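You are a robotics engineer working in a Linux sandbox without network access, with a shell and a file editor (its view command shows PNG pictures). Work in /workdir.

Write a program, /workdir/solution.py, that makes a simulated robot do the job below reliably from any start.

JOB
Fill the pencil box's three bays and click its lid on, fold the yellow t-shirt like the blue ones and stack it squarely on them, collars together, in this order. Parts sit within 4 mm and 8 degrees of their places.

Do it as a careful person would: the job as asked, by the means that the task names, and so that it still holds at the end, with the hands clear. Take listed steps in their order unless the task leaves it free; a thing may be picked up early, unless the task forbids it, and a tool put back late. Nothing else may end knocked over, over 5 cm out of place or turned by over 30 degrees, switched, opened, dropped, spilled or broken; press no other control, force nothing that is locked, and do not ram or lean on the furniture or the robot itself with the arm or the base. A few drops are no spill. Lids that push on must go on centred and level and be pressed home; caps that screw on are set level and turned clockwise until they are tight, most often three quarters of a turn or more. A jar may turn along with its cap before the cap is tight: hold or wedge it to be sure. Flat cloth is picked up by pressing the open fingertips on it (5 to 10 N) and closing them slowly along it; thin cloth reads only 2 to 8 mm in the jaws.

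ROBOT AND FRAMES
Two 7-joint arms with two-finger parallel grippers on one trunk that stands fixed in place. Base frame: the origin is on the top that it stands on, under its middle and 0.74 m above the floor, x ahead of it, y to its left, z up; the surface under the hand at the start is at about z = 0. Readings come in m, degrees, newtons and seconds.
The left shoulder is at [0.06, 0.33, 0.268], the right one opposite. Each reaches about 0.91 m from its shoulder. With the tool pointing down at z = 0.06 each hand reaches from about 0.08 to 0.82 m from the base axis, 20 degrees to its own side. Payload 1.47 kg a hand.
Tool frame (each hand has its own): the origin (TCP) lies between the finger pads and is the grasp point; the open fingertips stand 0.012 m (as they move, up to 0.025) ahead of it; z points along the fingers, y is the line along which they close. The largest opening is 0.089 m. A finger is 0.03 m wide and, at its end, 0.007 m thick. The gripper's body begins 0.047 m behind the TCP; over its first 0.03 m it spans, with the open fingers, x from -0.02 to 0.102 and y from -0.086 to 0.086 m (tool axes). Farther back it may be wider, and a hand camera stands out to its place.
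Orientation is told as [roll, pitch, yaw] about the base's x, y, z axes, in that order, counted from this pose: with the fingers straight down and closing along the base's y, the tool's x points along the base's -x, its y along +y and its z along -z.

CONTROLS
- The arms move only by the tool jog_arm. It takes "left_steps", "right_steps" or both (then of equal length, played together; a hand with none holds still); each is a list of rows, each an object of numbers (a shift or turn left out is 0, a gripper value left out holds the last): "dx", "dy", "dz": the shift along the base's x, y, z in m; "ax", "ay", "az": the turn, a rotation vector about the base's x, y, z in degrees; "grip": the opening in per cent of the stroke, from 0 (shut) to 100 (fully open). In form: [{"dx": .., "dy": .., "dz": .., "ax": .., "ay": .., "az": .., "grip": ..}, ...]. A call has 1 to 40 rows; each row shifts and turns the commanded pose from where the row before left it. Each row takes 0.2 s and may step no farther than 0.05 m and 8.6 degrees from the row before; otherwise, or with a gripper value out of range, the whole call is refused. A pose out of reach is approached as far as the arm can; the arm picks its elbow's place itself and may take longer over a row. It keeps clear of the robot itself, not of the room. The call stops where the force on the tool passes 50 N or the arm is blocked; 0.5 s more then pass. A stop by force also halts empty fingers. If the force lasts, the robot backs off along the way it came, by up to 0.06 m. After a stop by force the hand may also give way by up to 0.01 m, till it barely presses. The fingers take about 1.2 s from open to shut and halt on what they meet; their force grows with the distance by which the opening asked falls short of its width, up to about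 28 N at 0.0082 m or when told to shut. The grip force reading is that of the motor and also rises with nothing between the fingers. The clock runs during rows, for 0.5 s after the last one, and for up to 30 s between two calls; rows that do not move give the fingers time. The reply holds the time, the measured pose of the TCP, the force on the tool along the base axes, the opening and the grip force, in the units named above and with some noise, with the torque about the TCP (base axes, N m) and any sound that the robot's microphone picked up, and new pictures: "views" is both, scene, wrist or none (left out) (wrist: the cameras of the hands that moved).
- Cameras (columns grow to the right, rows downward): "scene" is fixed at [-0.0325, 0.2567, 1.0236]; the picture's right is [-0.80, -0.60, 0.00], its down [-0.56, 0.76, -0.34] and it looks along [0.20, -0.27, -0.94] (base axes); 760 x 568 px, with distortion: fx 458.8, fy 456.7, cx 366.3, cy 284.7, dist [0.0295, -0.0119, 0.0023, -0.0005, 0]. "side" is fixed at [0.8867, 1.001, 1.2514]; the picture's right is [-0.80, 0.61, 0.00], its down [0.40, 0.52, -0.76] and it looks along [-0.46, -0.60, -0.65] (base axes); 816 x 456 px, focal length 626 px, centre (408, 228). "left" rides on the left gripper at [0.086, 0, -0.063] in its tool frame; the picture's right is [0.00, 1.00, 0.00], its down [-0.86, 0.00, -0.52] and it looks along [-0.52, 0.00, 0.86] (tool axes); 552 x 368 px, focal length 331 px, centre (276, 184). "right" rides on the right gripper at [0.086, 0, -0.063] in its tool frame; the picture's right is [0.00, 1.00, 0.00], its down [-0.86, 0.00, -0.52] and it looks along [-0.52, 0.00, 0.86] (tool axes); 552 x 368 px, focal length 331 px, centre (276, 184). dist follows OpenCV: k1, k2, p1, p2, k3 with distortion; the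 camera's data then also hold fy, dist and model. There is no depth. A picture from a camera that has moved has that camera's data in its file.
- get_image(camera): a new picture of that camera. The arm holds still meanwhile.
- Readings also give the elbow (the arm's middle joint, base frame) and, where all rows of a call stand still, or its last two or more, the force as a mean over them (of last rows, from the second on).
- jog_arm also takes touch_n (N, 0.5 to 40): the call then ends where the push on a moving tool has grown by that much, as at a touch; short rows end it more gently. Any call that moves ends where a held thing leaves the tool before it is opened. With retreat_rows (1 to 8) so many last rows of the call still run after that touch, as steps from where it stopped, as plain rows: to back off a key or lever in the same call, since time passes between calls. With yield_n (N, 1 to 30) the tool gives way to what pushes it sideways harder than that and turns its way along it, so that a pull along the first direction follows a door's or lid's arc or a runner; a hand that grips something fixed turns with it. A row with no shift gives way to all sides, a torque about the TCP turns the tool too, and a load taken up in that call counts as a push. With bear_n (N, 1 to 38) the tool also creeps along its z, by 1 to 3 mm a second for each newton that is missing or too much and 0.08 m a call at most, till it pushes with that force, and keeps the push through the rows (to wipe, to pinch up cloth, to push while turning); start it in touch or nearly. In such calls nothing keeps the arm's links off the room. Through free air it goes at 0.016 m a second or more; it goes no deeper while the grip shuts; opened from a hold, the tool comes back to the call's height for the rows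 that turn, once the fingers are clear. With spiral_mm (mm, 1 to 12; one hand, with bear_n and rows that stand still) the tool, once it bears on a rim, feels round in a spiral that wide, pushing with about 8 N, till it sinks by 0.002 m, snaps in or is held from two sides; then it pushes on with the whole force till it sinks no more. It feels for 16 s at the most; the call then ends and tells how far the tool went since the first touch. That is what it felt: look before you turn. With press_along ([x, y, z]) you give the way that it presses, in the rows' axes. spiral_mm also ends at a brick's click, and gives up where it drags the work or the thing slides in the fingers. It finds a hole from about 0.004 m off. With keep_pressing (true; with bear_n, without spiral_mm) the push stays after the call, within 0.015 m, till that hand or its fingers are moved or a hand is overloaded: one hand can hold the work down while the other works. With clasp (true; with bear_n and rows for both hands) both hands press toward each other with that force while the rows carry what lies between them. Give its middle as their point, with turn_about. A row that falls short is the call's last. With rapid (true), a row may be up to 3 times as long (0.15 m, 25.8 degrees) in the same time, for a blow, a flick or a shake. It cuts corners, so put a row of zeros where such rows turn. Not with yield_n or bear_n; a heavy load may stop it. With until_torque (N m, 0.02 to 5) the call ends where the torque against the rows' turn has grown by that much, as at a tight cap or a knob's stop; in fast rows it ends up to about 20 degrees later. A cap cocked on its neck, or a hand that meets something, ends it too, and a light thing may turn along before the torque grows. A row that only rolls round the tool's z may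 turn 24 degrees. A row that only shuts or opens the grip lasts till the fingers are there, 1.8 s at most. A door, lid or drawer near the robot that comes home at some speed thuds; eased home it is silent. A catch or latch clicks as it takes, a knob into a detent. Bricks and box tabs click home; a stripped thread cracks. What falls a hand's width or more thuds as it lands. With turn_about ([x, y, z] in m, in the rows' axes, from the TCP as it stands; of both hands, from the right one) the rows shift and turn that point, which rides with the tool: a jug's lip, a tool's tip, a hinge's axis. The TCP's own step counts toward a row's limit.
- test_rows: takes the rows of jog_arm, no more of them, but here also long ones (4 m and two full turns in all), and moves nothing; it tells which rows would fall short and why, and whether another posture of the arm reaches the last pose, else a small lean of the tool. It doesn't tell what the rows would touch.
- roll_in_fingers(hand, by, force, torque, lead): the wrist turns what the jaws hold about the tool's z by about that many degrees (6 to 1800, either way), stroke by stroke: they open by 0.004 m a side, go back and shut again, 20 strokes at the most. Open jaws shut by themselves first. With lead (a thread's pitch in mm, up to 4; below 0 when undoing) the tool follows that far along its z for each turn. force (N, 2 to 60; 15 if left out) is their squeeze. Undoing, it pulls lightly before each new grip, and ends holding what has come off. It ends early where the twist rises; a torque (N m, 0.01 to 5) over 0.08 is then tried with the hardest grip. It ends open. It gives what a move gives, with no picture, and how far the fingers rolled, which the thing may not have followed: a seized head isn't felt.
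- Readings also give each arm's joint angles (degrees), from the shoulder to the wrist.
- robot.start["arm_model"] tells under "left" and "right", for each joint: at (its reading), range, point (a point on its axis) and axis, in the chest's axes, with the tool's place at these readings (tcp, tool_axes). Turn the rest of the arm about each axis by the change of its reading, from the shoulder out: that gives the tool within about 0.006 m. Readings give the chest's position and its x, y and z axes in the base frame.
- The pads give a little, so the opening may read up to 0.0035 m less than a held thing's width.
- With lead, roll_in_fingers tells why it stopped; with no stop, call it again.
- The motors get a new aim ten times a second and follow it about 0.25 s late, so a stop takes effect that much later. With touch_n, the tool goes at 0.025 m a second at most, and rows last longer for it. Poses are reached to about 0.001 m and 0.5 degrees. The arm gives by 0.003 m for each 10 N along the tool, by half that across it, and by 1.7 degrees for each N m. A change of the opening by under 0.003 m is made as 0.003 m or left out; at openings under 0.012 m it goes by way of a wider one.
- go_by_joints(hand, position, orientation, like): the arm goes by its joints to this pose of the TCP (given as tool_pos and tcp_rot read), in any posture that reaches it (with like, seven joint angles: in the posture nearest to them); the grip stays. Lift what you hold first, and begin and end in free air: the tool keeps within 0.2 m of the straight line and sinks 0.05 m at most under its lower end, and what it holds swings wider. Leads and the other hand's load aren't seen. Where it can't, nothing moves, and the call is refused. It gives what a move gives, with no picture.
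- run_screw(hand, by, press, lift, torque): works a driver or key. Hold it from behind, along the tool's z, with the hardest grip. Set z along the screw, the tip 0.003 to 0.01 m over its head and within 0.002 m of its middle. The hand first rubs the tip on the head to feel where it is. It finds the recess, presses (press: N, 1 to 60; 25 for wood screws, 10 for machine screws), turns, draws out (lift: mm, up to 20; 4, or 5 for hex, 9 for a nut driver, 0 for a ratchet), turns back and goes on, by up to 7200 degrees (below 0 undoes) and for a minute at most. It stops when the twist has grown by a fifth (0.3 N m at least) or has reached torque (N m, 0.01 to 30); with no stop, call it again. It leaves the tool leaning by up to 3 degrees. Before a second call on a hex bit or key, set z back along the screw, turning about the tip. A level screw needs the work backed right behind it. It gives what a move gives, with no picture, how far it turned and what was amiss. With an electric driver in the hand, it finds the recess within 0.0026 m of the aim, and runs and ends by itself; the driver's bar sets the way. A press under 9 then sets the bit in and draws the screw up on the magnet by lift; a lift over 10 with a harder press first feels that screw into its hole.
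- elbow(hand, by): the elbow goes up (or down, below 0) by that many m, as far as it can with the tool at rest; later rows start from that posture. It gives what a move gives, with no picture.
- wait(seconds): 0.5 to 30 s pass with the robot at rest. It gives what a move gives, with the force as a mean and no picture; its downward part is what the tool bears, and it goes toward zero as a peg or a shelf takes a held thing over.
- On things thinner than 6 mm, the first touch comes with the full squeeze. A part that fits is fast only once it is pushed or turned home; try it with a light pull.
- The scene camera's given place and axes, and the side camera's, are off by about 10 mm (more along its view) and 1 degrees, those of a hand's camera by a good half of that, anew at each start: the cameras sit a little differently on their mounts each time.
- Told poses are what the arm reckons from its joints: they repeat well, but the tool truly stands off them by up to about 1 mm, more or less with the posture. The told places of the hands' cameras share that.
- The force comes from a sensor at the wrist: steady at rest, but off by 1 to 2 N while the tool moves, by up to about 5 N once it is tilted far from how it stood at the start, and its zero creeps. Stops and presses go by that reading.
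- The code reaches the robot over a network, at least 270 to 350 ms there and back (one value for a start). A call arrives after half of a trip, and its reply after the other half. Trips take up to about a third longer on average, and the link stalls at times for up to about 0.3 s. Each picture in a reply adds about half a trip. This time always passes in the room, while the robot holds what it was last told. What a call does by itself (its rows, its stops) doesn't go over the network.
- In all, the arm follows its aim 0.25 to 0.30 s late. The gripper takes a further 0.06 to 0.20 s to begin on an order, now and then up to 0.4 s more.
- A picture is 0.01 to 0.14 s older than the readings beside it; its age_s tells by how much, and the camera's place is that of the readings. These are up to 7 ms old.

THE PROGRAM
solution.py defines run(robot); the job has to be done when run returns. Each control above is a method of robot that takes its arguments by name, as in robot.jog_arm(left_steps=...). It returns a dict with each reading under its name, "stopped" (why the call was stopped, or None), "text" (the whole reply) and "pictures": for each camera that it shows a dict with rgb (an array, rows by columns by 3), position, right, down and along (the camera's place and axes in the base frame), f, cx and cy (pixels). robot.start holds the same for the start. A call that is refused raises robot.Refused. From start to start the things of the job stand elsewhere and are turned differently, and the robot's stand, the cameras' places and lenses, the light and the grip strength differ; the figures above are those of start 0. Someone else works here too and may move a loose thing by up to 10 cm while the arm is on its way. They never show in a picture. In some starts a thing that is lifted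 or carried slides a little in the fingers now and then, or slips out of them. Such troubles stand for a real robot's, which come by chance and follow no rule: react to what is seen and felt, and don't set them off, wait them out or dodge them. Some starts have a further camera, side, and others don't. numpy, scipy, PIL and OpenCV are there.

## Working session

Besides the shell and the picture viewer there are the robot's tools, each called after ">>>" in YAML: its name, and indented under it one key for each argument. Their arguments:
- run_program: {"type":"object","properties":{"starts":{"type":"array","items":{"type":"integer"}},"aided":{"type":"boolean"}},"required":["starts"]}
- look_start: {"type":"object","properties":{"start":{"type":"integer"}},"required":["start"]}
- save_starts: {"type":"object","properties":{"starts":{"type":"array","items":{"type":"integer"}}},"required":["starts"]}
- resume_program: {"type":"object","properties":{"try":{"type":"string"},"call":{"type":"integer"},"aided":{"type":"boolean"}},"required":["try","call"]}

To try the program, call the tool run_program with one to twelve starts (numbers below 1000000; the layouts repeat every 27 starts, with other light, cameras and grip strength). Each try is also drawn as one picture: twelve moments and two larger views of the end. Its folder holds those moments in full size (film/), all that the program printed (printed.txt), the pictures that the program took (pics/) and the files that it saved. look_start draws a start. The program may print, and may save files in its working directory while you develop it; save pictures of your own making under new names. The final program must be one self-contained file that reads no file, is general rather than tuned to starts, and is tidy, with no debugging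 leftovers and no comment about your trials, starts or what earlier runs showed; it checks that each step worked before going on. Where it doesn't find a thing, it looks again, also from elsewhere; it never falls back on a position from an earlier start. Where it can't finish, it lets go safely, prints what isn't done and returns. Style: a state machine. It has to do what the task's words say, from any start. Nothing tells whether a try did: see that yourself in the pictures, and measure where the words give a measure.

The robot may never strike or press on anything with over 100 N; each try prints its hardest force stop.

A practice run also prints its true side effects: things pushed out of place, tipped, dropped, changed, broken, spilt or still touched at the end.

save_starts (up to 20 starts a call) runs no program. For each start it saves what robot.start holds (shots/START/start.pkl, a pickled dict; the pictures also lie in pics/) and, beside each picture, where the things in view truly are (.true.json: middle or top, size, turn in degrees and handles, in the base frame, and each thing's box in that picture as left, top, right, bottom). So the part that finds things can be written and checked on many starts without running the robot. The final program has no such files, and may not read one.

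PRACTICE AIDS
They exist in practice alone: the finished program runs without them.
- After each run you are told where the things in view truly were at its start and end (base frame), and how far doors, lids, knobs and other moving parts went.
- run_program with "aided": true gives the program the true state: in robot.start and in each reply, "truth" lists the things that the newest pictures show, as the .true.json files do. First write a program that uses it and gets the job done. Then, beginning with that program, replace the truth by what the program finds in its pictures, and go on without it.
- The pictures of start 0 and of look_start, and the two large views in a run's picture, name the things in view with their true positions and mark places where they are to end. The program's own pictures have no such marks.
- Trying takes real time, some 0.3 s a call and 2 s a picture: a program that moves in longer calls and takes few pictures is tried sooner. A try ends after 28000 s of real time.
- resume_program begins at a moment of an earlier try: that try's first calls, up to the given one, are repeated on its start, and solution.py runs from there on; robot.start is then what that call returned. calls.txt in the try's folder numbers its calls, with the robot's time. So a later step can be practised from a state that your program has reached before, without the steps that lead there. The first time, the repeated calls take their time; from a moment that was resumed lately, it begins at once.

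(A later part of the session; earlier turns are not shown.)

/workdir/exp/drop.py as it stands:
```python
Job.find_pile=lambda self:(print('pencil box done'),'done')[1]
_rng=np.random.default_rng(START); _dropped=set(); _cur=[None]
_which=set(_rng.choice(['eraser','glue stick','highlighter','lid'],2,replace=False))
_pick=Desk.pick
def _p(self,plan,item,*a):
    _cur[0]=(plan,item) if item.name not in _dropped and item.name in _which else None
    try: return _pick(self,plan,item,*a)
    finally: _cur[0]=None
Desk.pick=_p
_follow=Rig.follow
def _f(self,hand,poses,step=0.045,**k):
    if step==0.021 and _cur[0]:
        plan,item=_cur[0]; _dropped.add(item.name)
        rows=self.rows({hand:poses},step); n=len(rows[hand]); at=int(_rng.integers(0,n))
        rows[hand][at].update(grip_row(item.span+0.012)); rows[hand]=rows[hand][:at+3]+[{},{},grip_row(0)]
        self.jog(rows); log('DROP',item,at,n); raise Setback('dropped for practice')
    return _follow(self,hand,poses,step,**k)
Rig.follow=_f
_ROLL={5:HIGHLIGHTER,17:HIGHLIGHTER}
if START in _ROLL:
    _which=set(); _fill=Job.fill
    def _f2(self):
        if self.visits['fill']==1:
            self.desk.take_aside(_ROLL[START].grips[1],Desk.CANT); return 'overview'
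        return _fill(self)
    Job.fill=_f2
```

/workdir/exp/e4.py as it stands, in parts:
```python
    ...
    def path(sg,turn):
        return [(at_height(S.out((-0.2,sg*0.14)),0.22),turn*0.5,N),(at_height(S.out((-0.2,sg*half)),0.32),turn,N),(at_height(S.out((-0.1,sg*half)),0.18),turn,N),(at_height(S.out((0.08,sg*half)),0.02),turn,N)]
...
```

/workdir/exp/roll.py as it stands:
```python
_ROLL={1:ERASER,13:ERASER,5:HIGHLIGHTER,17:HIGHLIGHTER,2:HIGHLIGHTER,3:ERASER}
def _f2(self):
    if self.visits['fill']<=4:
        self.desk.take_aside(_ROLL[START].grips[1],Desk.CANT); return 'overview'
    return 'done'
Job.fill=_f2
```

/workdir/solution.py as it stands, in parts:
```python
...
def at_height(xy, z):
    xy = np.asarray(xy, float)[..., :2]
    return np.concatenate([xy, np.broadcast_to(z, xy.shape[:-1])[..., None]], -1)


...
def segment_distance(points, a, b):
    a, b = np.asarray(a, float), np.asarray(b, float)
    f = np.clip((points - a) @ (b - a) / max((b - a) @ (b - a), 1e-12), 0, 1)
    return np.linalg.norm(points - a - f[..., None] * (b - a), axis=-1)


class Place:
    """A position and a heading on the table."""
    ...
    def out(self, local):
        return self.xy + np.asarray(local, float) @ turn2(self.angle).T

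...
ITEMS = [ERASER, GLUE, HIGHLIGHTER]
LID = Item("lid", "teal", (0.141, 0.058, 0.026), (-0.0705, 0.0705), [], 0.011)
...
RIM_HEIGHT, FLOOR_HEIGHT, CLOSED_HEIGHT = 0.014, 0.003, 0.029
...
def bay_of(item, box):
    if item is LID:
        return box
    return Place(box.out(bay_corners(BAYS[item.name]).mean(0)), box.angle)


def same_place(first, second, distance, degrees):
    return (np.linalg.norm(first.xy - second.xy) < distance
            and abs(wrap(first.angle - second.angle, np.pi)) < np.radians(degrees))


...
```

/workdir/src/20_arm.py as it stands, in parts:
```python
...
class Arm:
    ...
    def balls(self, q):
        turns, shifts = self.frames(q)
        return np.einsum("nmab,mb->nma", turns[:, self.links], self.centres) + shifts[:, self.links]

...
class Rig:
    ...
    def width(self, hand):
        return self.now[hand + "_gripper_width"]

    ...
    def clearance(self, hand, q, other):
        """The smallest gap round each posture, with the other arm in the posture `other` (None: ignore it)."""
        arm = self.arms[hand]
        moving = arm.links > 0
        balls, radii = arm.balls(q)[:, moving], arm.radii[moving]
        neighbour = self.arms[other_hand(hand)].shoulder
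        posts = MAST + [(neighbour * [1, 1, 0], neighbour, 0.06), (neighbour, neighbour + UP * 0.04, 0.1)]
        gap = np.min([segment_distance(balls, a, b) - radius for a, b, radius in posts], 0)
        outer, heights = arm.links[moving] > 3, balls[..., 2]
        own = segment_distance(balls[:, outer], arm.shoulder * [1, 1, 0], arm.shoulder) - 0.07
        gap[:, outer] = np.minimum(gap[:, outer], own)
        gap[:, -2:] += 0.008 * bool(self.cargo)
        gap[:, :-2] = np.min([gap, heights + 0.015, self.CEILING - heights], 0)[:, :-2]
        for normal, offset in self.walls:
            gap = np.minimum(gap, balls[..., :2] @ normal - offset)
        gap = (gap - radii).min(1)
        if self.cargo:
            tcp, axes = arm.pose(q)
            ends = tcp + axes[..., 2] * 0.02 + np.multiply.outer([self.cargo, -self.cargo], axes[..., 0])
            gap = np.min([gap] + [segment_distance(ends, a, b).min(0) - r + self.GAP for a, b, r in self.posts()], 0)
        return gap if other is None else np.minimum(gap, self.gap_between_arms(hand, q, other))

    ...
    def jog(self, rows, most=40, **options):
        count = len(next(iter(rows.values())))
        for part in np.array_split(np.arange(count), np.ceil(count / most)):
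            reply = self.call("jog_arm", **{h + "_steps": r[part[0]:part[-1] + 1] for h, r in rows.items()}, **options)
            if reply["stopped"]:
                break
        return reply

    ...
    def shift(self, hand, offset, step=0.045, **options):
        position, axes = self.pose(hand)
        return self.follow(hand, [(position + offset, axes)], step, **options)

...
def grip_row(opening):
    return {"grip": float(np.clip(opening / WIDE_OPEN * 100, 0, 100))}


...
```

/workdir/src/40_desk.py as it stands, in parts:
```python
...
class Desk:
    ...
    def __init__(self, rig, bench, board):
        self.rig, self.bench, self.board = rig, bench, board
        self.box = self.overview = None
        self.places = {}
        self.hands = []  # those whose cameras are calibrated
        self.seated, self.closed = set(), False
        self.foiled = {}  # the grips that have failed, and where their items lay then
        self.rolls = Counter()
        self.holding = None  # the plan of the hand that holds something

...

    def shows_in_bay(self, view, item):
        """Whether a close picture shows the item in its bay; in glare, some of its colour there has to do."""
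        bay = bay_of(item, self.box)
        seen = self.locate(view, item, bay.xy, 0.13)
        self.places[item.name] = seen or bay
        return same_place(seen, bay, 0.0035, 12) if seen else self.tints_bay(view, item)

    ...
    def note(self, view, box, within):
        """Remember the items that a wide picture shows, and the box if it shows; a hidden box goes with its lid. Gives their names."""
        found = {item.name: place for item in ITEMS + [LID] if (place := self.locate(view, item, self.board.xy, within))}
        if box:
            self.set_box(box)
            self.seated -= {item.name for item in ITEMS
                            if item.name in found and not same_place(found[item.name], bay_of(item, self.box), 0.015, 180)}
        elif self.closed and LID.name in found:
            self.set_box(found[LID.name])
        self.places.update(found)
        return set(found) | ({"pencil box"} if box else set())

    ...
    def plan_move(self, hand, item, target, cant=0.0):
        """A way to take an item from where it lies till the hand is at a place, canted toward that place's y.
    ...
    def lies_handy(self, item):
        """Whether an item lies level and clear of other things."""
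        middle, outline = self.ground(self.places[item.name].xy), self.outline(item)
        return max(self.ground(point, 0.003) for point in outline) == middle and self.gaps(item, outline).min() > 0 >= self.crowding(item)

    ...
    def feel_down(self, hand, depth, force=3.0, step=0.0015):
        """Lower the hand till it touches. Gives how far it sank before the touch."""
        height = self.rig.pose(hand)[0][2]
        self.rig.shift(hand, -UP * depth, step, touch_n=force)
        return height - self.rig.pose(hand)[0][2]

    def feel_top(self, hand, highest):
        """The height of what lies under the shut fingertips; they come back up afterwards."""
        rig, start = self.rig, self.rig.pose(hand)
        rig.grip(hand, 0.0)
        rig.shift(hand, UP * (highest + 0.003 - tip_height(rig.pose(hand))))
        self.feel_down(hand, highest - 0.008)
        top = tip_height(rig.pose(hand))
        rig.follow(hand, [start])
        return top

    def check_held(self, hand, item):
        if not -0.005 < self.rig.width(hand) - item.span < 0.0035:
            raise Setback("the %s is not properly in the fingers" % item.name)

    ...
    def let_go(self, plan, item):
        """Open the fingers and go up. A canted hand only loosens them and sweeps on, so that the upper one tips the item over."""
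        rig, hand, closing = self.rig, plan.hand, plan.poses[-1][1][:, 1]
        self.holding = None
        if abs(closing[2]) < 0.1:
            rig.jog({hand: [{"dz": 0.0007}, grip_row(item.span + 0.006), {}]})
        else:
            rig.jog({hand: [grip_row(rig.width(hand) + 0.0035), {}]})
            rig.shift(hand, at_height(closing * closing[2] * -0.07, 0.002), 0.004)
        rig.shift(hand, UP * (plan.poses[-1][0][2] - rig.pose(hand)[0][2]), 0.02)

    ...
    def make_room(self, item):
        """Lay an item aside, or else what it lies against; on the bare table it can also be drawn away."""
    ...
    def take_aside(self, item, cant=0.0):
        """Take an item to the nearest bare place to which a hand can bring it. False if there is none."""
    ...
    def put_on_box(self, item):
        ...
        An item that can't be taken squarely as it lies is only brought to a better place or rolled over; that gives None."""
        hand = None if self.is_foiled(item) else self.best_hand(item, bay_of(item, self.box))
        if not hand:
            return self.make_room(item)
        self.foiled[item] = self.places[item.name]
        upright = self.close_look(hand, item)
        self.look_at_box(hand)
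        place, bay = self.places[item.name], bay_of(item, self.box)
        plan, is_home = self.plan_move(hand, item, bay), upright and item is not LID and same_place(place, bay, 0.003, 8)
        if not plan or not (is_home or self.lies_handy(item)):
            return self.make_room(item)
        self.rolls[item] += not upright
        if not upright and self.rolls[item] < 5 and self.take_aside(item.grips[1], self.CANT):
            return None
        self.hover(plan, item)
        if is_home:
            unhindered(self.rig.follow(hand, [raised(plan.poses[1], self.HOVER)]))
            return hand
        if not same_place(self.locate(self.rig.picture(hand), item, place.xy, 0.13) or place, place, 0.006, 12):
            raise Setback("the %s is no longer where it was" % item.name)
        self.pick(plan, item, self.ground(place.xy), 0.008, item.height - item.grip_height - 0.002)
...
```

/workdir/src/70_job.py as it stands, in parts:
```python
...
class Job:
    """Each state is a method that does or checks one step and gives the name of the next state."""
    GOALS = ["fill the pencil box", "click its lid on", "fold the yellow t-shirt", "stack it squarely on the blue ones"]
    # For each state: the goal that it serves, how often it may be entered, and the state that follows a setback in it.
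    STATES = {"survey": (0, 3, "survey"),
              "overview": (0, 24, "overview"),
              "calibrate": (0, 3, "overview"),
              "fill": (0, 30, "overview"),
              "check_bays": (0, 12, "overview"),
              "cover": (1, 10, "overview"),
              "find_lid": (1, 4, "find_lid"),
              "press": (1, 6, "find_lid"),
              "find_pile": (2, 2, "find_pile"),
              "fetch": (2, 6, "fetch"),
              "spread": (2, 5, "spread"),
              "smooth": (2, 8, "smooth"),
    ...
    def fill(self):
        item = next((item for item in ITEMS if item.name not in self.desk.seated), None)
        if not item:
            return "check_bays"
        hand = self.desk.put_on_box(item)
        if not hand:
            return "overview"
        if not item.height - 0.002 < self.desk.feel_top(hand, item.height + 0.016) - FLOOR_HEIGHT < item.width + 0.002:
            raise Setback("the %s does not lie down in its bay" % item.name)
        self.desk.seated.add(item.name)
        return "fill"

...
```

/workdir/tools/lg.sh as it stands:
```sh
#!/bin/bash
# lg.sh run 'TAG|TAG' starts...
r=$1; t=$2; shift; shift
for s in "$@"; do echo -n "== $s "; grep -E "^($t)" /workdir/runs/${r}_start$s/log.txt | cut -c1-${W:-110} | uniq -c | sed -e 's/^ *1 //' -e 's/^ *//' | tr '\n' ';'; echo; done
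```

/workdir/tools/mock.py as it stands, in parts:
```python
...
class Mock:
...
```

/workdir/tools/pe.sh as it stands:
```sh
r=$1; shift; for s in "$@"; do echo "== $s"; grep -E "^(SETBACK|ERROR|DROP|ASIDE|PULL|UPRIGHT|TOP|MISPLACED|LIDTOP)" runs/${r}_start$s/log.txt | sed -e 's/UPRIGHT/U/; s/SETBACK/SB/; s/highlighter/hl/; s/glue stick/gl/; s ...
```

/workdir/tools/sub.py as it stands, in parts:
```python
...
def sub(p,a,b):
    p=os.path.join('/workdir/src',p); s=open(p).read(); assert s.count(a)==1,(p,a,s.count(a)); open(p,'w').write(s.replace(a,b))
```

```bash
cd /workdir && cat > /tmp/e5.py <<'EOF'
import sys; sys.path.insert(0,'tools')
from sub import sub
sub('20_arm.py','''            gap = np.min([gap] + [segment_distance(ends''','''            to_shoulder = np.linalg.norm(balls[:, :4, None] - balls[:, None, outer], axis=-1) - radii[0] - radii[outer]
            gap = np.minimum(gap, to_shoulder.min((1, 2)))
            gap = np.min([gap] + [segment_distance(ends''')
sub('40_desk.py','self.take_aside(item.grips[1], self.CANT)','self.take_aside(item, self.CANT)')
sub('40_desk.py','''            rig.jog({hand: [grip_row(rig.width(hand) + 0.0035), {}]})
            rig.shift(hand, at_height(closing * closing[2] * -0.07, 0.002), 0.004)
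''','''            rig.shift(hand, at_height(closing * closing[2] * -0.08, 0.002), 0.004, opening=rig.width(hand) + 0.0035)
''')
sub('40_desk.py','A canted hand only loosens them and sweeps on,','A canted hand only loosens them as it sweeps on,')
sub('40_desk.py','''    def shows_in_bay(self''','''    def is_in_bay(self, item, place, slack=0.0035):
        """Whether an item at a place has its coloured stretch where that belongs in the bay, either way round."""
        band, bay = (np.mean(item.band), 0), bay_of(item, self.box)
        return any(same_place(Place(place.out(band), place.angle), Place(bay.out(np.multiply(band, way)), bay.angle), slack, 3400 * slack)
                   for way in (1, -1))

    def shows_in_bay(self''')
sub('40_desk.py','return same_place(seen, bay, 0.0035, 12) if seen','return self.is_in_bay(item, seen) if seen')
sub('40_desk.py','''            self.seated -= {item.name for item in ITEMS
                            if item.name in found and not same_place(found[item.name], bay_of(item, self.box), 0.015, 180)}''','''            self.seated -= {item.name for item in ITEMS if item.name in found and not self.is_in_bay(item, found[item.name], 0.015)}''')
sub('40_desk.py','''        plan, is_home = self.plan_move(hand, item, bay), upright and item is not LID and same_place(place, bay, 0.003, 8)
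        if not plan or not (is_home or self.lies_handy(item)):
            return self.make_room(item)
        self.rolls[item] += not upright
        if not upright and self.rolls[item] < 5 and''','''        self.askew[item] += not upright
        plan = self.plan_move(hand, item, bay)
        is_home = item is not LID and self.is_in_bay(item, place, 0.005) and (upright or self.askew[item] > 1)
        if not plan or not (is_home or self.lies_handy(item)):
            return self.make_room(item)
        if not upright and not is_home and self.askew[item] < 8 and''')
sub('40_desk.py','self.rolls = Counter()','self.askew = Counter()  # how often each item was seen to lie the wrong way up')
sub('40_desk.py','def feel_top(self, hand, highest):','def feel_top(self, hand, highest, force=3.0):')
sub('40_desk.py','self.feel_down(hand, highest - 0.008)','self.feel_down(hand, highest - 0.008, force)')
sub('40_desk.py','''    def check_held(self''','''    def lies_down(self, hand, item):
        """Feel whether the item under a hand lies on its bay's floor; if it stands proud, it is first pressed down gently."""
        return any(item.height - 0.002 < self.feel_top(hand, item.height + 0.02, force) - FLOOR_HEIGHT < item.width + 0.002
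                   for force in (3.0, 12.0))

    def check_held(self''')
sub('70_job.py','''        if not item.height - 0.002 < self.desk.feel_top(hand, item.height + 0.016) - FLOOR_HEIGHT < item.width + 0.002:''','''        if not self.desk.lies_down(hand, item):''')
sub('70_job.py','"overview": (0, 24,','"overview": (0, 36,'); sub('70_job.py','"fill": (0, 30,','"fill": (0, 44,')
EOF
python3 /tmp/e5.py; sed -i 's/\.grips\[1\],Desk/,Desk/' exp/roll.py exp/drop.py; ./b.sh exp/side.py
cat > /tmp/t2.py <<'EOF'
import sys,os,time,glob
os.environ['START']='1'
sys.path.insert(0,'/workdir/tools')
import numpy as np
from mock import Mock
G={'__name__':'sol'}; exec(open('/workdir/solution.py').read(),G)
seen=set()
for d in sorted(glob.glob('/workdir/runs/0[23][0-9]_start*'))[::-1]:
    s=int(d.split('start')[-1].split('_')[0])%27; f=sorted(glob.glob(d+'/state_*_fill.pkl'))
    if s in seen or not f: continue
    try: job=G['resume'](Mock(s,G),f[0])
    except Exception as e: continue
    seen.add(s); k=job.desk; out=[]
    if not hasattr(job.rig,'unreached'): job.rig.unreached={h:[] for h in G['HANDS']}
    for it in G['ITEMS']+[G['LID']]:
        out.append([(lambda p:p and round(p.cost,1))(k.plan_move(h,it,G['bay_of'](it,k.box))) for h in G['HANDS']])
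    print(s,out)
EOF
python3 /tmp/t2.py 2>&1 | sort -n; cat exp/side.py
```

```text
0 [[1.1, 0.2], [0.1, 0.1], [5.8, 5.2], [0.1, 0.7]]
1 [[0.2, 0.2], [0.1, 0.1], [0.2, 0.1], [0.2, 0.5]]
2 [[0.4, 0.1], [0.1, 0.1], [0.1, 0.1], [0.1, 0.5]]
3 [[None, 5.9], [0.1, 0.1], [0.1, 0.1], [0.1, 0.5]]
4 [[0.2, 0.3], [0.1, 0.1], [0.1, 0.1], [0.1, 0.4]]
5 [[0.1, 0.1], [0.1, 0.1], [0.2, 0.2], [0.1, 0.8]]
6 [[0.2, 0.2], [0.1, 0.1], [1.6, 1.6], [0.1, 0.5]]
7 [[4.6, 5.1], [0.1, 0.1], [0.1, 0.1], [0.2, 0.4]]
8 [[0.4, 0.1], [0.1, 0.1], [0.1, 0.1], [0.1, 0.7]]
9 [[0.2, 0.2], [0.1, 0.1], [0.1, 0.1], [0.1, 0.6]]
10 [[0.2, 0.1], [0.1, 0.1], [0.2, 0.1], [0.1, 0.5]]
11 [[0.1, 0.1], [0.1, 0.1], [0.1, 0.1], [0.1, 0.7]]
12 [[10.2, None], [0.2, None], [0.4, None], [0.4, None]]
13 [[10.2, None], [0.9, None], [2.1, None], [2.8, None]]
14 [[0.2, 0.2], [0.1, 0.1], [0.1, 0.1], [0.1, 0.6]]
15 [[0.3, 0.1], [0.1, 0.1], [0.1, 0.1], [0.1, 0.4]]
16 [[0.2, 0.2], [0.1, 0.1], [0.1, 0.1], [0.1, 0.6]]
17 [[7.8, None], [4.2, None], [4.7, None], [4.9, None]]
18 [[0.2, 0.2], [0.1, 0.1], [0.4, 0.4], [0.1, 0.4]]
19 [[0.4, 0.2], [0.1, 0.1], [0.2, 0.1], [0.1, 0.5]]
20 [[0.1, 0.1], [0.1, 0.1], [0.1, 0.1], [0.1, 0.5]]
21 [[None, None], [0.1, 0.1], [0.1, 0.1], [0.2, 0.5]]
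22 [[4.3, 6.4], [0.1, 0.1], [0.1, 0.1], [0.1, 0.4]]
23 [[None, None], [0.1, 0.1], [0.1, 0.1], [0.1, 0.4]]
24 [[0.2, 0.2], [0.1, 0.1], [0.1, 0.1], [0.1, 0.5]]
25 [[0.5, 0.1], [0.1, 0.1], [0.1, 0.1], [0.2, 0.4]]
26 [[0.4, None], [0.1, None], [0.6, None], [0.1, None]]
_run=run
def run(robot):
    job=Job(robot); job.run()
    L=job.laundry
    if L and L.pile and not MOCK:
        for a in (0.6,-2.2):
            with suppress(Setback):
                look(job.rig,ring(L.pile.xy,0.12,0.05),0.3,slant=heading(L.pile.angle+a)*1.3); log('SLANT')
```

>>> run_program:
  starts: [1080,1083,1087,1092,1093,1097,1101,1102,1103,1106,1086,1098]
  aided: false

```text
start 1080: the program ran to its end; ended at 965 s after 488 calls; force stops 0; side effects: none; picture: runs/032_start1080/film.png
truly, at the start (base frame, m): pencil box middle [0.347, -0.022, 0.007], turned 134.0 degrees; flat highlighter middle [0.23, -0.311, 0.008], turned -16.0 degrees; small glue stick middle [0.304, -0.155, 0.016], turned 135.0 degrees; school eraser middle [0.422, -0.204, 0.008], turned 176.0 degrees; pencil box lid middle [0.237, -0.173, 0.019], turned 135.0 degrees; yellow t-shirt middle [0.015, 0.129, 0.032], its own corners (two of the hem, then the upper outer ends) [[0.068, 0.188, 0.001], [0.022, 0.131, 0.001], [-0.09, 0.164, 0.001], [0.108, 0.113, 0.001]], the middle of its top edge [-0.061, 0.086, 0.005], 20% lying open; school things board middle [0.272, -0.138, 0.006], turned 135.0 degrees
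truly, at the end (base frame, m): pencil box middle [0.347, -0.021, 0.007], turned 134.0 degrees; flat highlighter middle [0.338, -0.031, 0.012], turned -46.0 degrees; small glue stick middle [0.372, -0.03, 0.014], turned 134.0 degrees; school eraser middle [0.327, 0.015, 0.012], turned 134.0 degrees; pencil box lid middle [0.347, -0.021, 0.017], turned 134.0 degrees; yellow t-shirt middle [-0.207, 0.473, 0.062], its own corners (two of the hem, then the upper outer ends) [[-0.245, 0.39, 0.059], [-0.298, 0.47, 0.067], [-0.266, 0.506, 0.057], [-0.175, 0.43, 0.056]], the middle of its top edge [-0.276, 0.388, 0.048], 24% lying open; folded t-shirt middle [-0.205, 0.477, 0.037], turned 140.0 degrees; folded t-shirt middle [-0.212, 0.458, 0.016], turned 137.0 degrees; shirt board middle [-0.21, 0.464, 0.003], turned 139.0 degrees
Done.

start 1083: the program ran to its end; ended at 697 s after 339 calls; force stops 0; side effects: none; picture: runs/032_start1083/film.png
truly, at the start (base frame, m): pencil box middle [0.405, 0.004, 0.007], turned 144.0 degrees; flat highlighter middle [0.315, -0.085, 0.014], turned 138.0 degrees; small glue stick middle [0.307, -0.146, 0.016], turned 138.0 degrees; school eraser middle [0.216, -0.301, 0.008], turned -61.0 degrees; pencil box lid middle [0.241, -0.167, 0.019], turned 138.0 degrees; yellow t-shirt middle [0.05, 0.131, 0.032], its own corners (two of the hem, then the upper outer ends) [[0.11, 0.182, 0.001], [0.057, 0.132, 0.001], [-0.049, 0.18, 0.001], [0.14, 0.102, 0.001]], the middle of its top edge [-0.031, 0.099, 0.005], 21% lying open; school things board middle [0.274, -0.13, 0.006], turned 138.0 degrees
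truly, at the end (base frame, m): pencil box middle [0.409, 0.005, 0.007], turned 144.0 degrees; flat highlighter middle [0.402, -0.006, 0.012], turned 144.0 degrees; small glue stick middle [0.437, 0.001, 0.014], turned 145.0 degrees; school eraser middle [0.383, 0.039, 0.012], turned -35.0 degrees; pencil box lid middle [0.409, 0.005, 0.017], turned 144.0 degrees; yellow t-shirt middle [-0.19, 0.456, 0.061], its own corners (two of the hem, then the upper outer ends) [[-0.259, 0.403, 0.057], [-0.262, 0.45, 0.063], [-0.207, 0.4, 0.073], [-0.169, 0.389, 0.057]], the middle of its top edge [-0.282, 0.402, 0.049], 25% lying open; folded t-shirt middle [-0.197, 0.458, 0.037], turned 117.0 degrees; folded t-shirt middle [-0.203, 0.45, 0.016], turned 114.0 degrees; shirt board middle [-0.201, 0.451, 0.003], turned 116.0 degrees
Done.

start 1087: the program ran to its end; ended at 700 s after 348 calls; force stops 0; side effects: none; picture: runs/032_start1087/film.png
truly, at the start (base frame, m): pencil box middle [0.327, 0.03, 0.007], turned 148.0 degrees; flat highlighter middle [0.247, -0.021, 0.014], turned 131.0 degrees; small glue stick middle [0.232, -0.08, 0.016], turned 131.0 degrees; school eraser middle [0.138, -0.196, 0.008], turned -161.0 degrees; pencil box lid middle [0.164, -0.093, 0.019], turned 131.0 degrees; yellow t-shirt middle [-0.112, 0.158, 0.032], its own corners (two of the hem, then the upper outer ends) [[-0.043, 0.198, 0.001], [-0.104, 0.158, 0.001], [-0.2, 0.225, 0.001], [-0.029, 0.114, 0.001]], the middle of its top edge [-0.197, 0.142, 0.005], 20% lying open; school things board middle [0.202, -0.06, 0.006], turned 131.0 degrees
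truly, at the end (base frame, m): pencil box middle [0.333, 0.03, 0.007], turned 148.0 degrees; flat highlighter middle [0.326, 0.018, 0.012], turned 148.0 degrees; small glue stick middle [0.36, 0.027, 0.014], turned 148.0 degrees; school eraser middle [0.304, 0.061, 0.012], turned -32.0 degrees; pencil box lid middle [0.333, 0.03, 0.017], turned 148.0 degrees; yellow t-shirt middle [-0.268, 0.51, 0.061], its own corners (two of the hem, then the upper outer ends) [[-0.312, 0.442, 0.057], [-0.332, 0.469, 0.056], [-0.279, 0.46, 0.075], [-0.231, 0.459, 0.056]], the middle of its top edge [-0.342, 0.431, 0.048], 26% lying open; folded t-shirt middle [-0.27, 0.516, 0.037], turned 133.0 degrees; folded t-shirt middle [-0.281, 0.504, 0.016], turned 130.0 degrees; shirt board middle [-0.277, 0.503, 0.003], turned 132.0 degrees
Done.

start 1092: the program ran to its end; ended at 612 s after 309 calls; force stops 0; side effects: none; picture: runs/032_start1092/film.png
truly, at the start (base frame, m): pencil box middle [0.257, 0.474, 0.007], turned -124.0 degrees; flat highlighter middle [0.314, 0.384, 0.014], turned -140.0 degrees; small glue stick middle [0.373, 0.369, 0.016], turned -140.0 degrees; school eraser middle [0.117, 0.459, 0.008], turned -4.0 degrees; pencil box lid middle [0.385, 0.3, 0.019], turned -140.0 degrees; yellow t-shirt middle [0.143, 0.033, 0.032], its own corners (two of the hem, then the upper outer ends) [[0.103, 0.102, 0.001], [0.143, 0.041, 0.001], [0.079, -0.056, 0.001], [0.186, 0.118, 0.001]], the middle of its top edge [0.162, -0.052, 0.005], 20% lying open; school things board middle [0.353, 0.338, 0.006], turned -140.0 degrees
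truly, at the end (base frame, m): pencil box middle [0.257, 0.475, 0.007], turned -123.0 degrees; flat highlighter middle [0.268, 0.468, 0.012], turned -123.0 degrees; small glue stick middle [0.259, 0.502, 0.014], turned -123.0 degrees; school eraser middle [0.226, 0.448, 0.012], turned 57.0 degrees; pencil box lid middle [0.257, 0.475, 0.017], turned -123.0 degrees; yellow t-shirt middle [-0.249, -0.131, 0.062], its own corners (two of the hem, then the upper outer ends) [[-0.176, -0.155, 0.06], [-0.225, -0.191, 0.06], [-0.194, -0.134, 0.059], [-0.182, -0.061, 0.046]], the middle of its top edge [-0.16, -0.198, 0.049], 27% lying open; folded t-shirt middle [-0.239, -0.137, 0.037], turned -117.0 degrees; folded t-shirt middle [-0.225, -0.136, 0.016], turned -120.0 degrees; shirt board middle [-0.232, -0.135, 0.003], turned -118.0 degrees
Done.

start 1093: the program ran to its end; ended at 782 s after 380 calls; force stops 0; side effects: none; picture: runs/032_start1093/film.png
truly, at the start (base frame, m): pencil box middle [0.199, 0.456, 0.007], turned -115.0 degrees; flat highlighter middle [0.308, 0.385, 0.014], turned -135.0 degrees; small glue stick middle [0.368, 0.375, 0.016], turned -135.0 degrees; school eraser middle [0.346, 0.17, 0.008], turned -163.0 degrees; pencil box lid middle [0.385, 0.308, 0.019], turned -135.0 degrees; yellow t-shirt middle [0.135, 0.065, 0.032], its own corners (two of the hem, then the upper outer ends) [[0.088, 0.13, 0.001], [0.134, 0.073, 0.001], [0.078, -0.029, 0.001], [0.17, 0.153, 0.001]], the middle of its top edge [0.161, -0.018, 0.005], 21% lying open; school things board middle [0.35, 0.343, 0.006], turned -135.0 degrees
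truly, at the end (base frame, m): pencil box middle [0.199, 0.457, 0.007], turned -115.0 degrees; flat highlighter middle [0.21, 0.452, 0.012], turned -115.0 degrees; small glue stick middle [0.197, 0.484, 0.014], turned -115.0 degrees; school eraser middle [0.17, 0.425, 0.012], turned -115.0 degrees; pencil box lid middle [0.199, 0.457, 0.017], turned -115.0 degrees; yellow t-shirt middle [-0.266, -0.131, 0.061], its own corners (two of the hem, then the upper outer ends) [[-0.165, -0.145, 0.055], [-0.259, -0.223, 0.061], [-0.216, -0.154, 0.059], [-0.192, -0.076, 0.059]], the middle of its top edge [-0.209, -0.217, 0.051], 27% lying open; folded t-shirt middle [-0.263, -0.137, 0.037], turned -139.0 degrees; folded t-shirt middle [-0.256, -0.144, 0.016], turned -142.0 degrees; shirt board middle [-0.256, -0.138, 0.003], turned -140.0 degrees
Done.

start 1097: the program ran to its end; ended at 802 s after 407 calls; force stops 0; side effects: none; picture: runs/032_start1097/film.png
truly, at the start (base frame, m): pencil box middle [0.198, 0.426, 0.007], turned -118.0 degrees; flat highlighter middle [0.316, 0.381, 0.014], turned -135.0 degrees; small glue stick middle [0.376, 0.37, 0.016], turned -135.0 degrees; school eraser middle [0.256, 0.218, 0.008], turned 39.0 degrees; pencil box lid middle [0.393, 0.303, 0.019], turned -135.0 degrees; yellow t-shirt middle [0.131, 0.034, 0.032], its own corners (two of the hem, then the upper outer ends) [[0.067, 0.081, 0.001], [0.128, 0.041, 0.001], [0.105, -0.073, 0.001], [0.138, 0.128, 0.001]], the middle of its top edge [0.18, -0.037, 0.005], 20% lying open; school things board middle [0.358, 0.339, 0.006], turned -135.0 degrees
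truly, at the end (base frame, m): pencil box middle [0.197, 0.43, 0.007], turned -117.0 degrees; flat highlighter middle [0.208, 0.424, 0.012], turned -117.0 degrees; small glue stick middle [0.196, 0.457, 0.014], turned -117.0 degrees; school eraser middle [0.168, 0.399, 0.012], turned 63.0 degrees; pencil box lid middle [0.197, 0.43, 0.017], turned 63.0 degrees; yellow t-shirt middle [-0.253, -0.103, 0.061], its own corners (two of the hem, then the upper outer ends) [[-0.164, -0.103, 0.056], [-0.229, -0.175, 0.063], [-0.203, -0.126, 0.052], [-0.197, -0.043, 0.061]], the middle of its top edge [-0.159, -0.156, 0.049], 29% lying open; folded t-shirt middle [-0.257, -0.114, 0.037], turned -122.0 degrees; folded t-shirt middle [-0.239, -0.113, 0.016], turned -125.0 degrees; shirt board middle [-0.249, -0.114, 0.003], turned -124.0 degrees
Done.

start 1101: the program ran to its end; ended at 984 s after 165 calls; force stops 0; side effects: pressed on wall front with the arm or base; picture: runs/032_start1101/film.png
truly, at the start (base frame, m): pencil box middle [0.335, 0.045, 0.007], turned 148.0 degrees; flat highlighter middle [0.239, -0.021, 0.014], turned 136.0 degrees; small glue stick middle [0.229, -0.081, 0.016], turned 136.0 degrees; school eraser middle [0.175, -0.296, 0.008], turned 168.0 degrees; pencil box lid middle [0.162, -0.1, 0.019], turned 136.0 degrees; yellow t-shirt middle [-0.068, 0.156, 0.032], its own corners (two of the hem, then the upper outer ends) [[-0.001, 0.198, 0.001], [-0.061, 0.157, 0.001], [-0.159, 0.22, 0.001], [0.017, 0.115, 0.001]], the middle of its top edge [-0.153, 0.137, 0.005], 20% lying open; school things board middle [0.197, -0.064, 0.006], turned 136.0 degrees
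truly, at the end (base frame, m): pencil box middle [0.335, 0.045, 0.007], turned 148.0 degrees; flat highlighter middle [0.239, -0.021, 0.014], turned 136.0 degrees; small glue stick middle [0.229, -0.081, 0.016], turned 136.0 degrees; school eraser middle [0.124, -0.303, 0.008], turned 169.0 degrees; pencil box lid middle [0.162, -0.1, 0.019], turned 136.0 degrees; yellow t-shirt middle [-0.068, 0.156, 0.032], its own corners (two of the hem, then the upper outer ends) [[-0.001, 0.198, 0.001], [-0.061, 0.157, 0.001], [-0.159, 0.22, 0.001], [0.017, 0.115, 0.001]], the middle of its top edge [-0.153, 0.137, 0.005], 20% lying open; school things board middle [0.197, -0.064, 0.006], turned 136.0 degrees
Not done: fill the pencil box; click its lid on; fold the yellow t-shirt; stack it squarely on the blue ones (overview: the hands cannot reach the work as it lies).

start 1102: the program ran to its end; ended at 659 s after 330 calls; force stops 0; side effects: none; picture: runs/032_start1102/film.png
truly, at the start (base frame, m): pencil box middle [0.274, 0.063, 0.007], turned 143.0 degrees; flat highlighter middle [0.244, -0.025, 0.014], turned 135.0 degrees; small glue stick middle [0.234, -0.085, 0.016], turned 135.0 degrees; school eraser middle [0.136, -0.196, 0.008], turned 115.0 degrees; pencil box lid middle [0.166, -0.102, 0.019], turned 135.0 degrees; yellow t-shirt middle [-0.09, 0.168, 0.032], its own corners (two of the hem, then the upper outer ends) [[-0.042, 0.232, 0.001], [-0.082, 0.171, 0.001], [-0.197, 0.193, 0.001], [0.005, 0.162, 0.001]], the middle of its top edge [-0.161, 0.118, 0.005], 20% lying open; school things board middle [0.202, -0.067, 0.006], turned 135.0 degrees
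truly, at the end (base frame, m): pencil box middle [0.277, 0.065, 0.007], turned 142.0 degrees; flat highlighter middle [0.269, 0.055, 0.012], turned 142.0 degrees; small glue stick middle [0.303, 0.059, 0.014], turned 142.0 degrees; school eraser middle [0.252, 0.098, 0.012], turned 142.0 degrees; pencil box lid middle [0.277, 0.065, 0.018], turned 142.0 degrees; yellow t-shirt middle [-0.269, 0.525, 0.061], its own corners (two of the hem, then the upper outer ends) [[-0.318, 0.461, 0.057], [-0.343, 0.51, 0.06], [-0.283, 0.488, 0.07], [-0.22, 0.471, 0.061]], the middle of its top edge [-0.349, 0.449, 0.049], 25% lying open; folded t-shirt middle [-0.279, 0.531, 0.037], turned 128.0 degrees; folded t-shirt middle [-0.29, 0.525, 0.016], turned 126.0 degrees; shirt board middle [-0.282, 0.523, 0.003], turned 127.0 degrees
Done.

start 1103: the program ran to its end; ended at 664 s after 326 calls; force stops 0; side effects: none; picture: runs/032_start1103/film.png
truly, at the start (base frame, m): pencil box middle [0.306, 0.086, 0.007], turned 133.0 degrees; flat highlighter middle [0.245, -0.026, 0.014], turned 130.0 degrees; small glue stick middle [0.229, -0.085, 0.016], turned 130.0 degrees; school eraser middle [0.102, 0.02, 0.008], turned 62.0 degrees; pencil box lid middle [0.161, -0.096, 0.019], turned 130.0 degrees; yellow t-shirt middle [-0.056, 0.167, 0.032], its own corners (two of the hem, then the upper outer ends) [[0.008, 0.213, 0.001], [-0.049, 0.167, 0.001], [-0.151, 0.223, 0.001], [0.031, 0.132, 0.001]], the middle of its top edge [-0.139, 0.14, 0.005], 21% lying open; school things board middle [0.199, -0.064, 0.006], turned 130.0 degrees
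truly, at the end (base frame, m): pencil box middle [0.311, 0.086, 0.007], turned 133.0 degrees; flat highlighter middle [0.302, 0.077, 0.012], turned 133.0 degrees; small glue stick middle [0.337, 0.077, 0.014], turned 133.0 degrees; school eraser middle [0.292, 0.124, 0.012], turned -47.0 degrees; pencil box lid middle [0.311, 0.086, 0.017], turned 133.0 degrees; yellow t-shirt middle [-0.257, 0.525, 0.062], its own corners (two of the hem, then the upper outer ends) [[-0.259, 0.435, 0.058], [-0.332, 0.501, 0.062], [-0.268, 0.468, 0.076], [-0.201, 0.49, 0.057]], the middle of its top edge [-0.317, 0.436, 0.049], 26% lying open; folded t-shirt middle [-0.262, 0.527, 0.037], turned 142.0 degrees; folded t-shirt middle [-0.266, 0.509, 0.016], turned 139.0 degrees; shirt board middle [-0.264, 0.517, 0.003], turned 141.0 degrees
Done.

start 1106: the program ran to its end; ended at 653 s after 325 calls; force stops 0; side effects: none; picture: runs/032_start1106/film.png
truly, at the start (base frame, m): pencil box middle [0.293, 0.501, 0.007], turned -150.0 degrees; flat highlighter middle [0.204, 0.523, 0.008], turned 40.0 degrees; small glue stick middle [0.438, 0.446, 0.016], turned -135.0 degrees; school eraser middle [0.6, 0.401, 0.008], turned 77.0 degrees; pencil box lid middle [0.456, 0.378, 0.019], turned -135.0 degrees; yellow t-shirt middle [0.208, 0.117, 0.032], its own corners (two of the hem, then the upper outer ends) [[0.156, 0.177, 0.001], [0.207, 0.125, 0.001], [0.159, 0.018, 0.001], [0.236, 0.207, 0.001]], the middle of its top edge [0.24, 0.036, 0.005], 20% lying open
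truly, at the end (base frame, m): pencil box middle [0.293, 0.503, 0.007], turned -150.0 degrees; flat highlighter middle [0.3, 0.493, 0.012], turned 30.0 degrees; small glue stick middle [0.307, 0.527, 0.014], turned -150.0 degrees; school eraser middle [0.252, 0.492, 0.012], turned 30.0 degrees; pencil box lid middle [0.293, 0.503, 0.017], turned -150.0 degrees; yellow t-shirt middle [-0.195, -0.073, 0.061], its own corners (two of the hem, then the upper outer ends) [[-0.102, -0.103, 0.056], [-0.195, -0.136, 0.062], [-0.191, -0.115, 0.067], [-0.142, -0.042, 0.056]], the middle of its top edge [-0.128, -0.16, 0.049], 27% lying open; folded t-shirt middle [-0.19, -0.068, 0.037], turned -134.0 degrees; folded t-shirt middle [-0.178, -0.074, 0.016], turned -136.0 degrees; shirt board middle [-0.181, -0.07, 0.003], turned -135.0 degrees
Not done: stack it squarely on the blue ones (square_up: the hands cannot reach the work as it lies).

start 1086: the program ran to its end; ended at 703 s after 352 calls; force stops 0; side effects: none; picture: runs/032_start1086/film.png
truly, at the start (base frame, m): pencil box middle [0.326, 0.038, 0.007], turned 130.0 degrees; flat highlighter middle [0.15, 0.045, 0.008], turned -108.0 degrees; small glue stick middle [0.269, -0.12, 0.016], turned 135.0 degrees; school eraser middle [0.343, -0.112, 0.014], turned -114.0 degrees; pencil box lid middle [0.202, -0.138, 0.019], turned 135.0 degrees; yellow t-shirt middle [-0.003, 0.153, 0.032], its own corners (two of the hem, then the upper outer ends) [[0.059, 0.202, 0.001], [0.004, 0.154, 0.001], [-0.101, 0.204, 0.001], [0.086, 0.122, 0.001]], the middle of its top edge [-0.085, 0.123, 0.005], 20% lying open; school things board middle [0.237, -0.103, 0.006], turned 135.0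 degrees
truly, at the end (base frame, m): pencil box middle [0.331, 0.041, 0.007], turned 130.0 degrees; flat highlighter middle [0.322, 0.033, 0.012], turned -50.0 degrees; small glue stick middle [0.356, 0.03, 0.014], turned 130.0 degrees; school eraser middle [0.315, 0.08, 0.012], turned -50.0 degrees; pencil box lid middle [0.331, 0.041, 0.017], turned 130.0 degrees; yellow t-shirt middle [-0.231, 0.505, 0.061], its own corners (two of the hem, then the upper outer ends) [[-0.293, 0.461, 0.057], [-0.306, 0.5, 0.062], [-0.263, 0.466, 0.066], [-0.181, 0.422, 0.046]], the middle of its top edge [-0.33, 0.45, 0.049], 27% lying open; folded t-shirt middle [-0.235, 0.499, 0.037], turned 123.0 degrees; folded t-shirt middle [-0.243, 0.493, 0.016], turned 120.0 degrees; shirt board middle [-0.237, 0.492, 0.003], turned 122.0 degrees
Done.

start 1098: the program ran to its end; ended at 657 s after 308 calls; force stops 0; side effects: none; picture: runs/032_start1098/film.png
truly, at the start (base frame, m): pencil box middle [0.348, 0.047, 0.007], turned 137.0 degrees; flat highlighter middle [0.167, 0.052, 0.008], turned -133.0 degrees; small glue stick middle [0.234, -0.085, 0.016], turned 135.0 degrees; school eraser middle [0.173, -0.022, 0.014], turned 135.0 degrees; pencil box lid middle [0.166, -0.102, 0.019], turned 135.0 degrees; yellow t-shirt middle [-0.067, 0.174, 0.032], its own corners (two of the hem, then the upper outer ends) [[-0.016, 0.235, 0.001], [-0.06, 0.176, 0.001], [-0.173, 0.205, 0.001], [0.026, 0.161, 0.001]], the middle of its top edge [-0.142, 0.128, 0.005], 20% lying open; school things board middle [0.202, -0.067, 0.006], turned 135.0 degrees
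truly, at the end (base frame, m): pencil box middle [0.353, 0.047, 0.007], turned 138.0 degrees; flat highlighter middle [0.346, 0.038, 0.012], turned 138.0 degrees; small glue stick middle [0.379, 0.04, 0.014], turned 139.0 degrees; school eraser middle [0.331, 0.084, 0.012], turned 138.0 degrees; pencil box lid middle [0.353, 0.047, 0.017], turned 138.0 degrees; yellow t-shirt middle [-0.26, 0.536, 0.062], its own corners (two of the hem, then the upper outer ends) [[-0.319, 0.465, 0.058], [-0.319, 0.498, 0.061], [-0.262, 0.496, 0.074], [-0.242, 0.502, 0.056]], the middle of its top edge [-0.341, 0.466, 0.049], 25% lying open; folded t-shirt middle [-0.263, 0.532, 0.037], turned 131.0 degrees; folded t-shirt middle [-0.272, 0.525, 0.016], turned 128.0 degrees; shirt board middle [-0.265, 0.524, 0.003], turned 130.0 degrees
Done.
```

```bash
cd /workdir; W=900 tools/pe.sh 032 1101 1080 1097 1093; tools/lg.sh 032 'ONPILE|SETBACK (spr|smo|fol|lin|sta|squ)|TUG' 1080 1083 1087 1092 1093 1097 1102 1103 1106 1086 1098 | cut -c1-260; grep -n "^  #.*\(stopped\|refused\|reach\)\|SETBACK\|STATE\|PLANS" runs/032_start1101/log.txt | head -40 | cut -c1-250
```

```text
== 1101
U er T;SB fill the er nothold;SB fill the hands cannot reach the work as it lies;SB fill the hands cannot reach the work as it lies;SB fill the hands cannot reach the work as it lies;SB fill the hands cannot reach the work as it lies;SB fill the hands cannot reach the work as it lies;SB fill the hands cannot reach the work as it lies;SB fill the hands cannot reach the work as it lies;SB fill the hands cannot reach the work as it lies;SB fill the hands cannot reach the work as it lies;SB fill the hands cannot reach the work as it lies;SB fill the hands cannot reach the work as it lies;SB fill the hands cannot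 reach the work as it lies;SB fill the hands cannot reach the work as it lies;SB fill the hands cannot reach the work as it lies;SB fill the hands cannot reach the work as it lies;SB fill the hands cannot reach the work as it lies;SB fill the hands cannot reach the work as it lies;SB 

== 1080
U er T;TOP 0.0190;U gl T;TOP 0.0221;U hl T;SB fill the hl did not go into its place;SB fill the hl is no longer where it was;SB fill the hl is no longer where it was;SB fill the hl is no longer where it was;SB fill the hl is no longer where it was;PULL hl;SB fill the hl is no longer where it was;SB fill the hl is no longer where it was;SB fill the hl is no longer where it was;SB fill the hl is no longer where it was;PULL hl;U hl T;TOP 0.0197;MISPLACED set();U lid T;LIDTOP 0.0293;

== 1097
U er T;SB fill the er nothold;U er T;U er T;TOP 0.0152;ASIDE er  ;U er T;TOP 0.0195;U gl T;TOP 0.0222;U hl T;TOP 0.0194;MISPLACED set();U lid T;TOP 0.0313;ASIDE lid  ;MISPLACED set();U lid T;LIDTOP 0.0296;

== 1093
U er T;TOP 0.0197;U gl T;TOP 0.0223;U hl T;TOP 0.0191;MISPLACED set();U lid T;LIDTOP 0.0292;SB fold_half the fingers took no cloth;

== 1080 ONPILE 0.005 (0.002, 0.002, 1.5) [0.218 0.177];
== 1083 ONPILE 0.001 (-0.001, -0.000, 0.2) [0.221 0.177];
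== 1087 SETBACK fold_sides go_by_joints was refused: it found no way there; nothing moved;SETBACK fold_sides stopped in row 11 (right hand): the arm was blocked (upper arm on something outside); the c;ONPILE 0.008 (-0.002, 0.003, 2.5) [0.219 0.184];
== 1092 ONPILE 0.016 (0.002, -0.004, -5.6) [0.221 0.189];
== 1093 SETBACK fold_half the fingers took no cloth;ONPILE 0.021 (0.009, -0.005, -6.6) [0.22  0.195];TUG [-0.088  0.05 ] [-0.103  0.044];ONPILE 0.005 (-0.004, -0.002, 0.4) [0.214 0.199];
== 1097 ONPILE 0.043 (0.003, -0.016, -13.0) [0.22  0.195];TUG [0.059 0.075] [0.034 0.101];ONPILE 0.008 (0.001, 0.006, -1.5) [0.218 0.2  ];
== 1102 ONPILE 0.016 (0.001, 0.008, 4.0) [0.223 0.177];
== 1103 ONPILE 0.004 (0.002, 0.002, 1.3) [0.22  0.179];
== 1106 ONPILE 0.024 (0.003, -0.011, -6.5) [0.218 0.192];TUG [0.058 0.074] [0.045 0.09 ];SETBACK square_up the hands cannot reach the work as it lies;ONPILE 0.024 (0.003, -0.012, -6.3) [0.217 0.191];TUG [0.058 0.073] [0.045 0.091];SETBACK square_up the hands c
== 1086 ONPILE 0.011 (0.000, -0.006, -2.7) [0.22  0.194];
== 1098 ONPILE 0.007 (0.001, -0.004, -1.6) [0.22  0.183];
1:STATE survey 1 call 0 real 0 t 0.0
7:STATE overview 1 call 3 real 5 t 0.0
13:STATE calibrate 1 call 6 real 13 t 5.2
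42:STATE overview 2 call 34 real 90 t 59.6
52:STATE fill 1 call 41 real 109 t 72.8
71:SETBACK fill the eraser is not properly in the fingers
73:  #60 jog_arm real 3.1 (150) t=106.0 stopped in row 4 (right hand): the arm was blocked (forearm on something outside); the com ('r', [0.1745, -0.2991, 0.0707], [0.8, -0.4, 0.9], 0.0248)
74:STATE overview 3 call 60 real 150 t 106.0
80:STATE fill 2 call 63 real 156 t 109.0
81:SETBACK fill the hands cannot reach the work as it lies
82:  #64 jog_arm real 21.1 (201) t=137.1 stopped in row 3 (right hand): the arm was blocked (forearm on something outside); the com ('r', [0.1713, -0.3011, 0.0839], [0.7, -0.6, 0.8], 0.0248)
83:STATE overview 4 call 64 real 201 t 137.1
89:STATE fill 3 call 67 real 206 t 139.5
90:SETBACK fill the hands cannot reach the work as it lies
91:  #68 jog_arm real 20.7 (249) t=165.8 stopped in row 2 (right hand): the arm was blocked (forearm on something outside); the com ('r', [0.1703, -0.3019, 0.0997], [0.9, -0.6, 0.8], 0.0248)
92:STATE overview 5 call 68 real 249 t 165.8
98:STATE fill 4 call 71 real 254 t 168.1
99:SETBACK fill the hands cannot reach the work as it lies
101:STATE overview 6 call 72 real 297 t 194.1
107:STATE fill 5 call 75 real 302 t 196.4
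108:SETBACK fill the hands cannot reach the work as it lies
109:STATE overview 7 call 75 real 325 t 196.4
115:STATE fill 6 call 78 real 347 t 223.4
116:SETBACK fill the hands cannot reach the work as it lies
117:STATE overview 8 call 78 real 371 t 223.4
123:STATE fill 7 call 81 real 393 t 250.5
124:SETBACK fill the hands cannot reach the work as it lies
125:STATE overview 9 call 81 real 414 t 250.5
131:STATE fill 8 call 84 real 443 t 274.7
132:SETBACK fill the hands cannot reach the work as it lies
133:STATE overview 10 call 84 real 467 t 274.7
139:STATE fill 9 call 87 real 500 t 301.2
140:SETBACK fill the hands cannot reach the work as it lies
141:STATE overview 11 call 87 real 522 t 301.2
147:STATE fill 10 call 90 real 555 t 326.7
148:SETBACK fill the hands cannot reach the work as it lies
149:STATE overview 12 call 90 real 576 t 326.7
155:STATE fill 11 call 93 real 611 t 351.5
156:SETBACK fill the hands cannot reach the work as it lies
157:STATE overview 13 call 93 real 634 t 351.5
```

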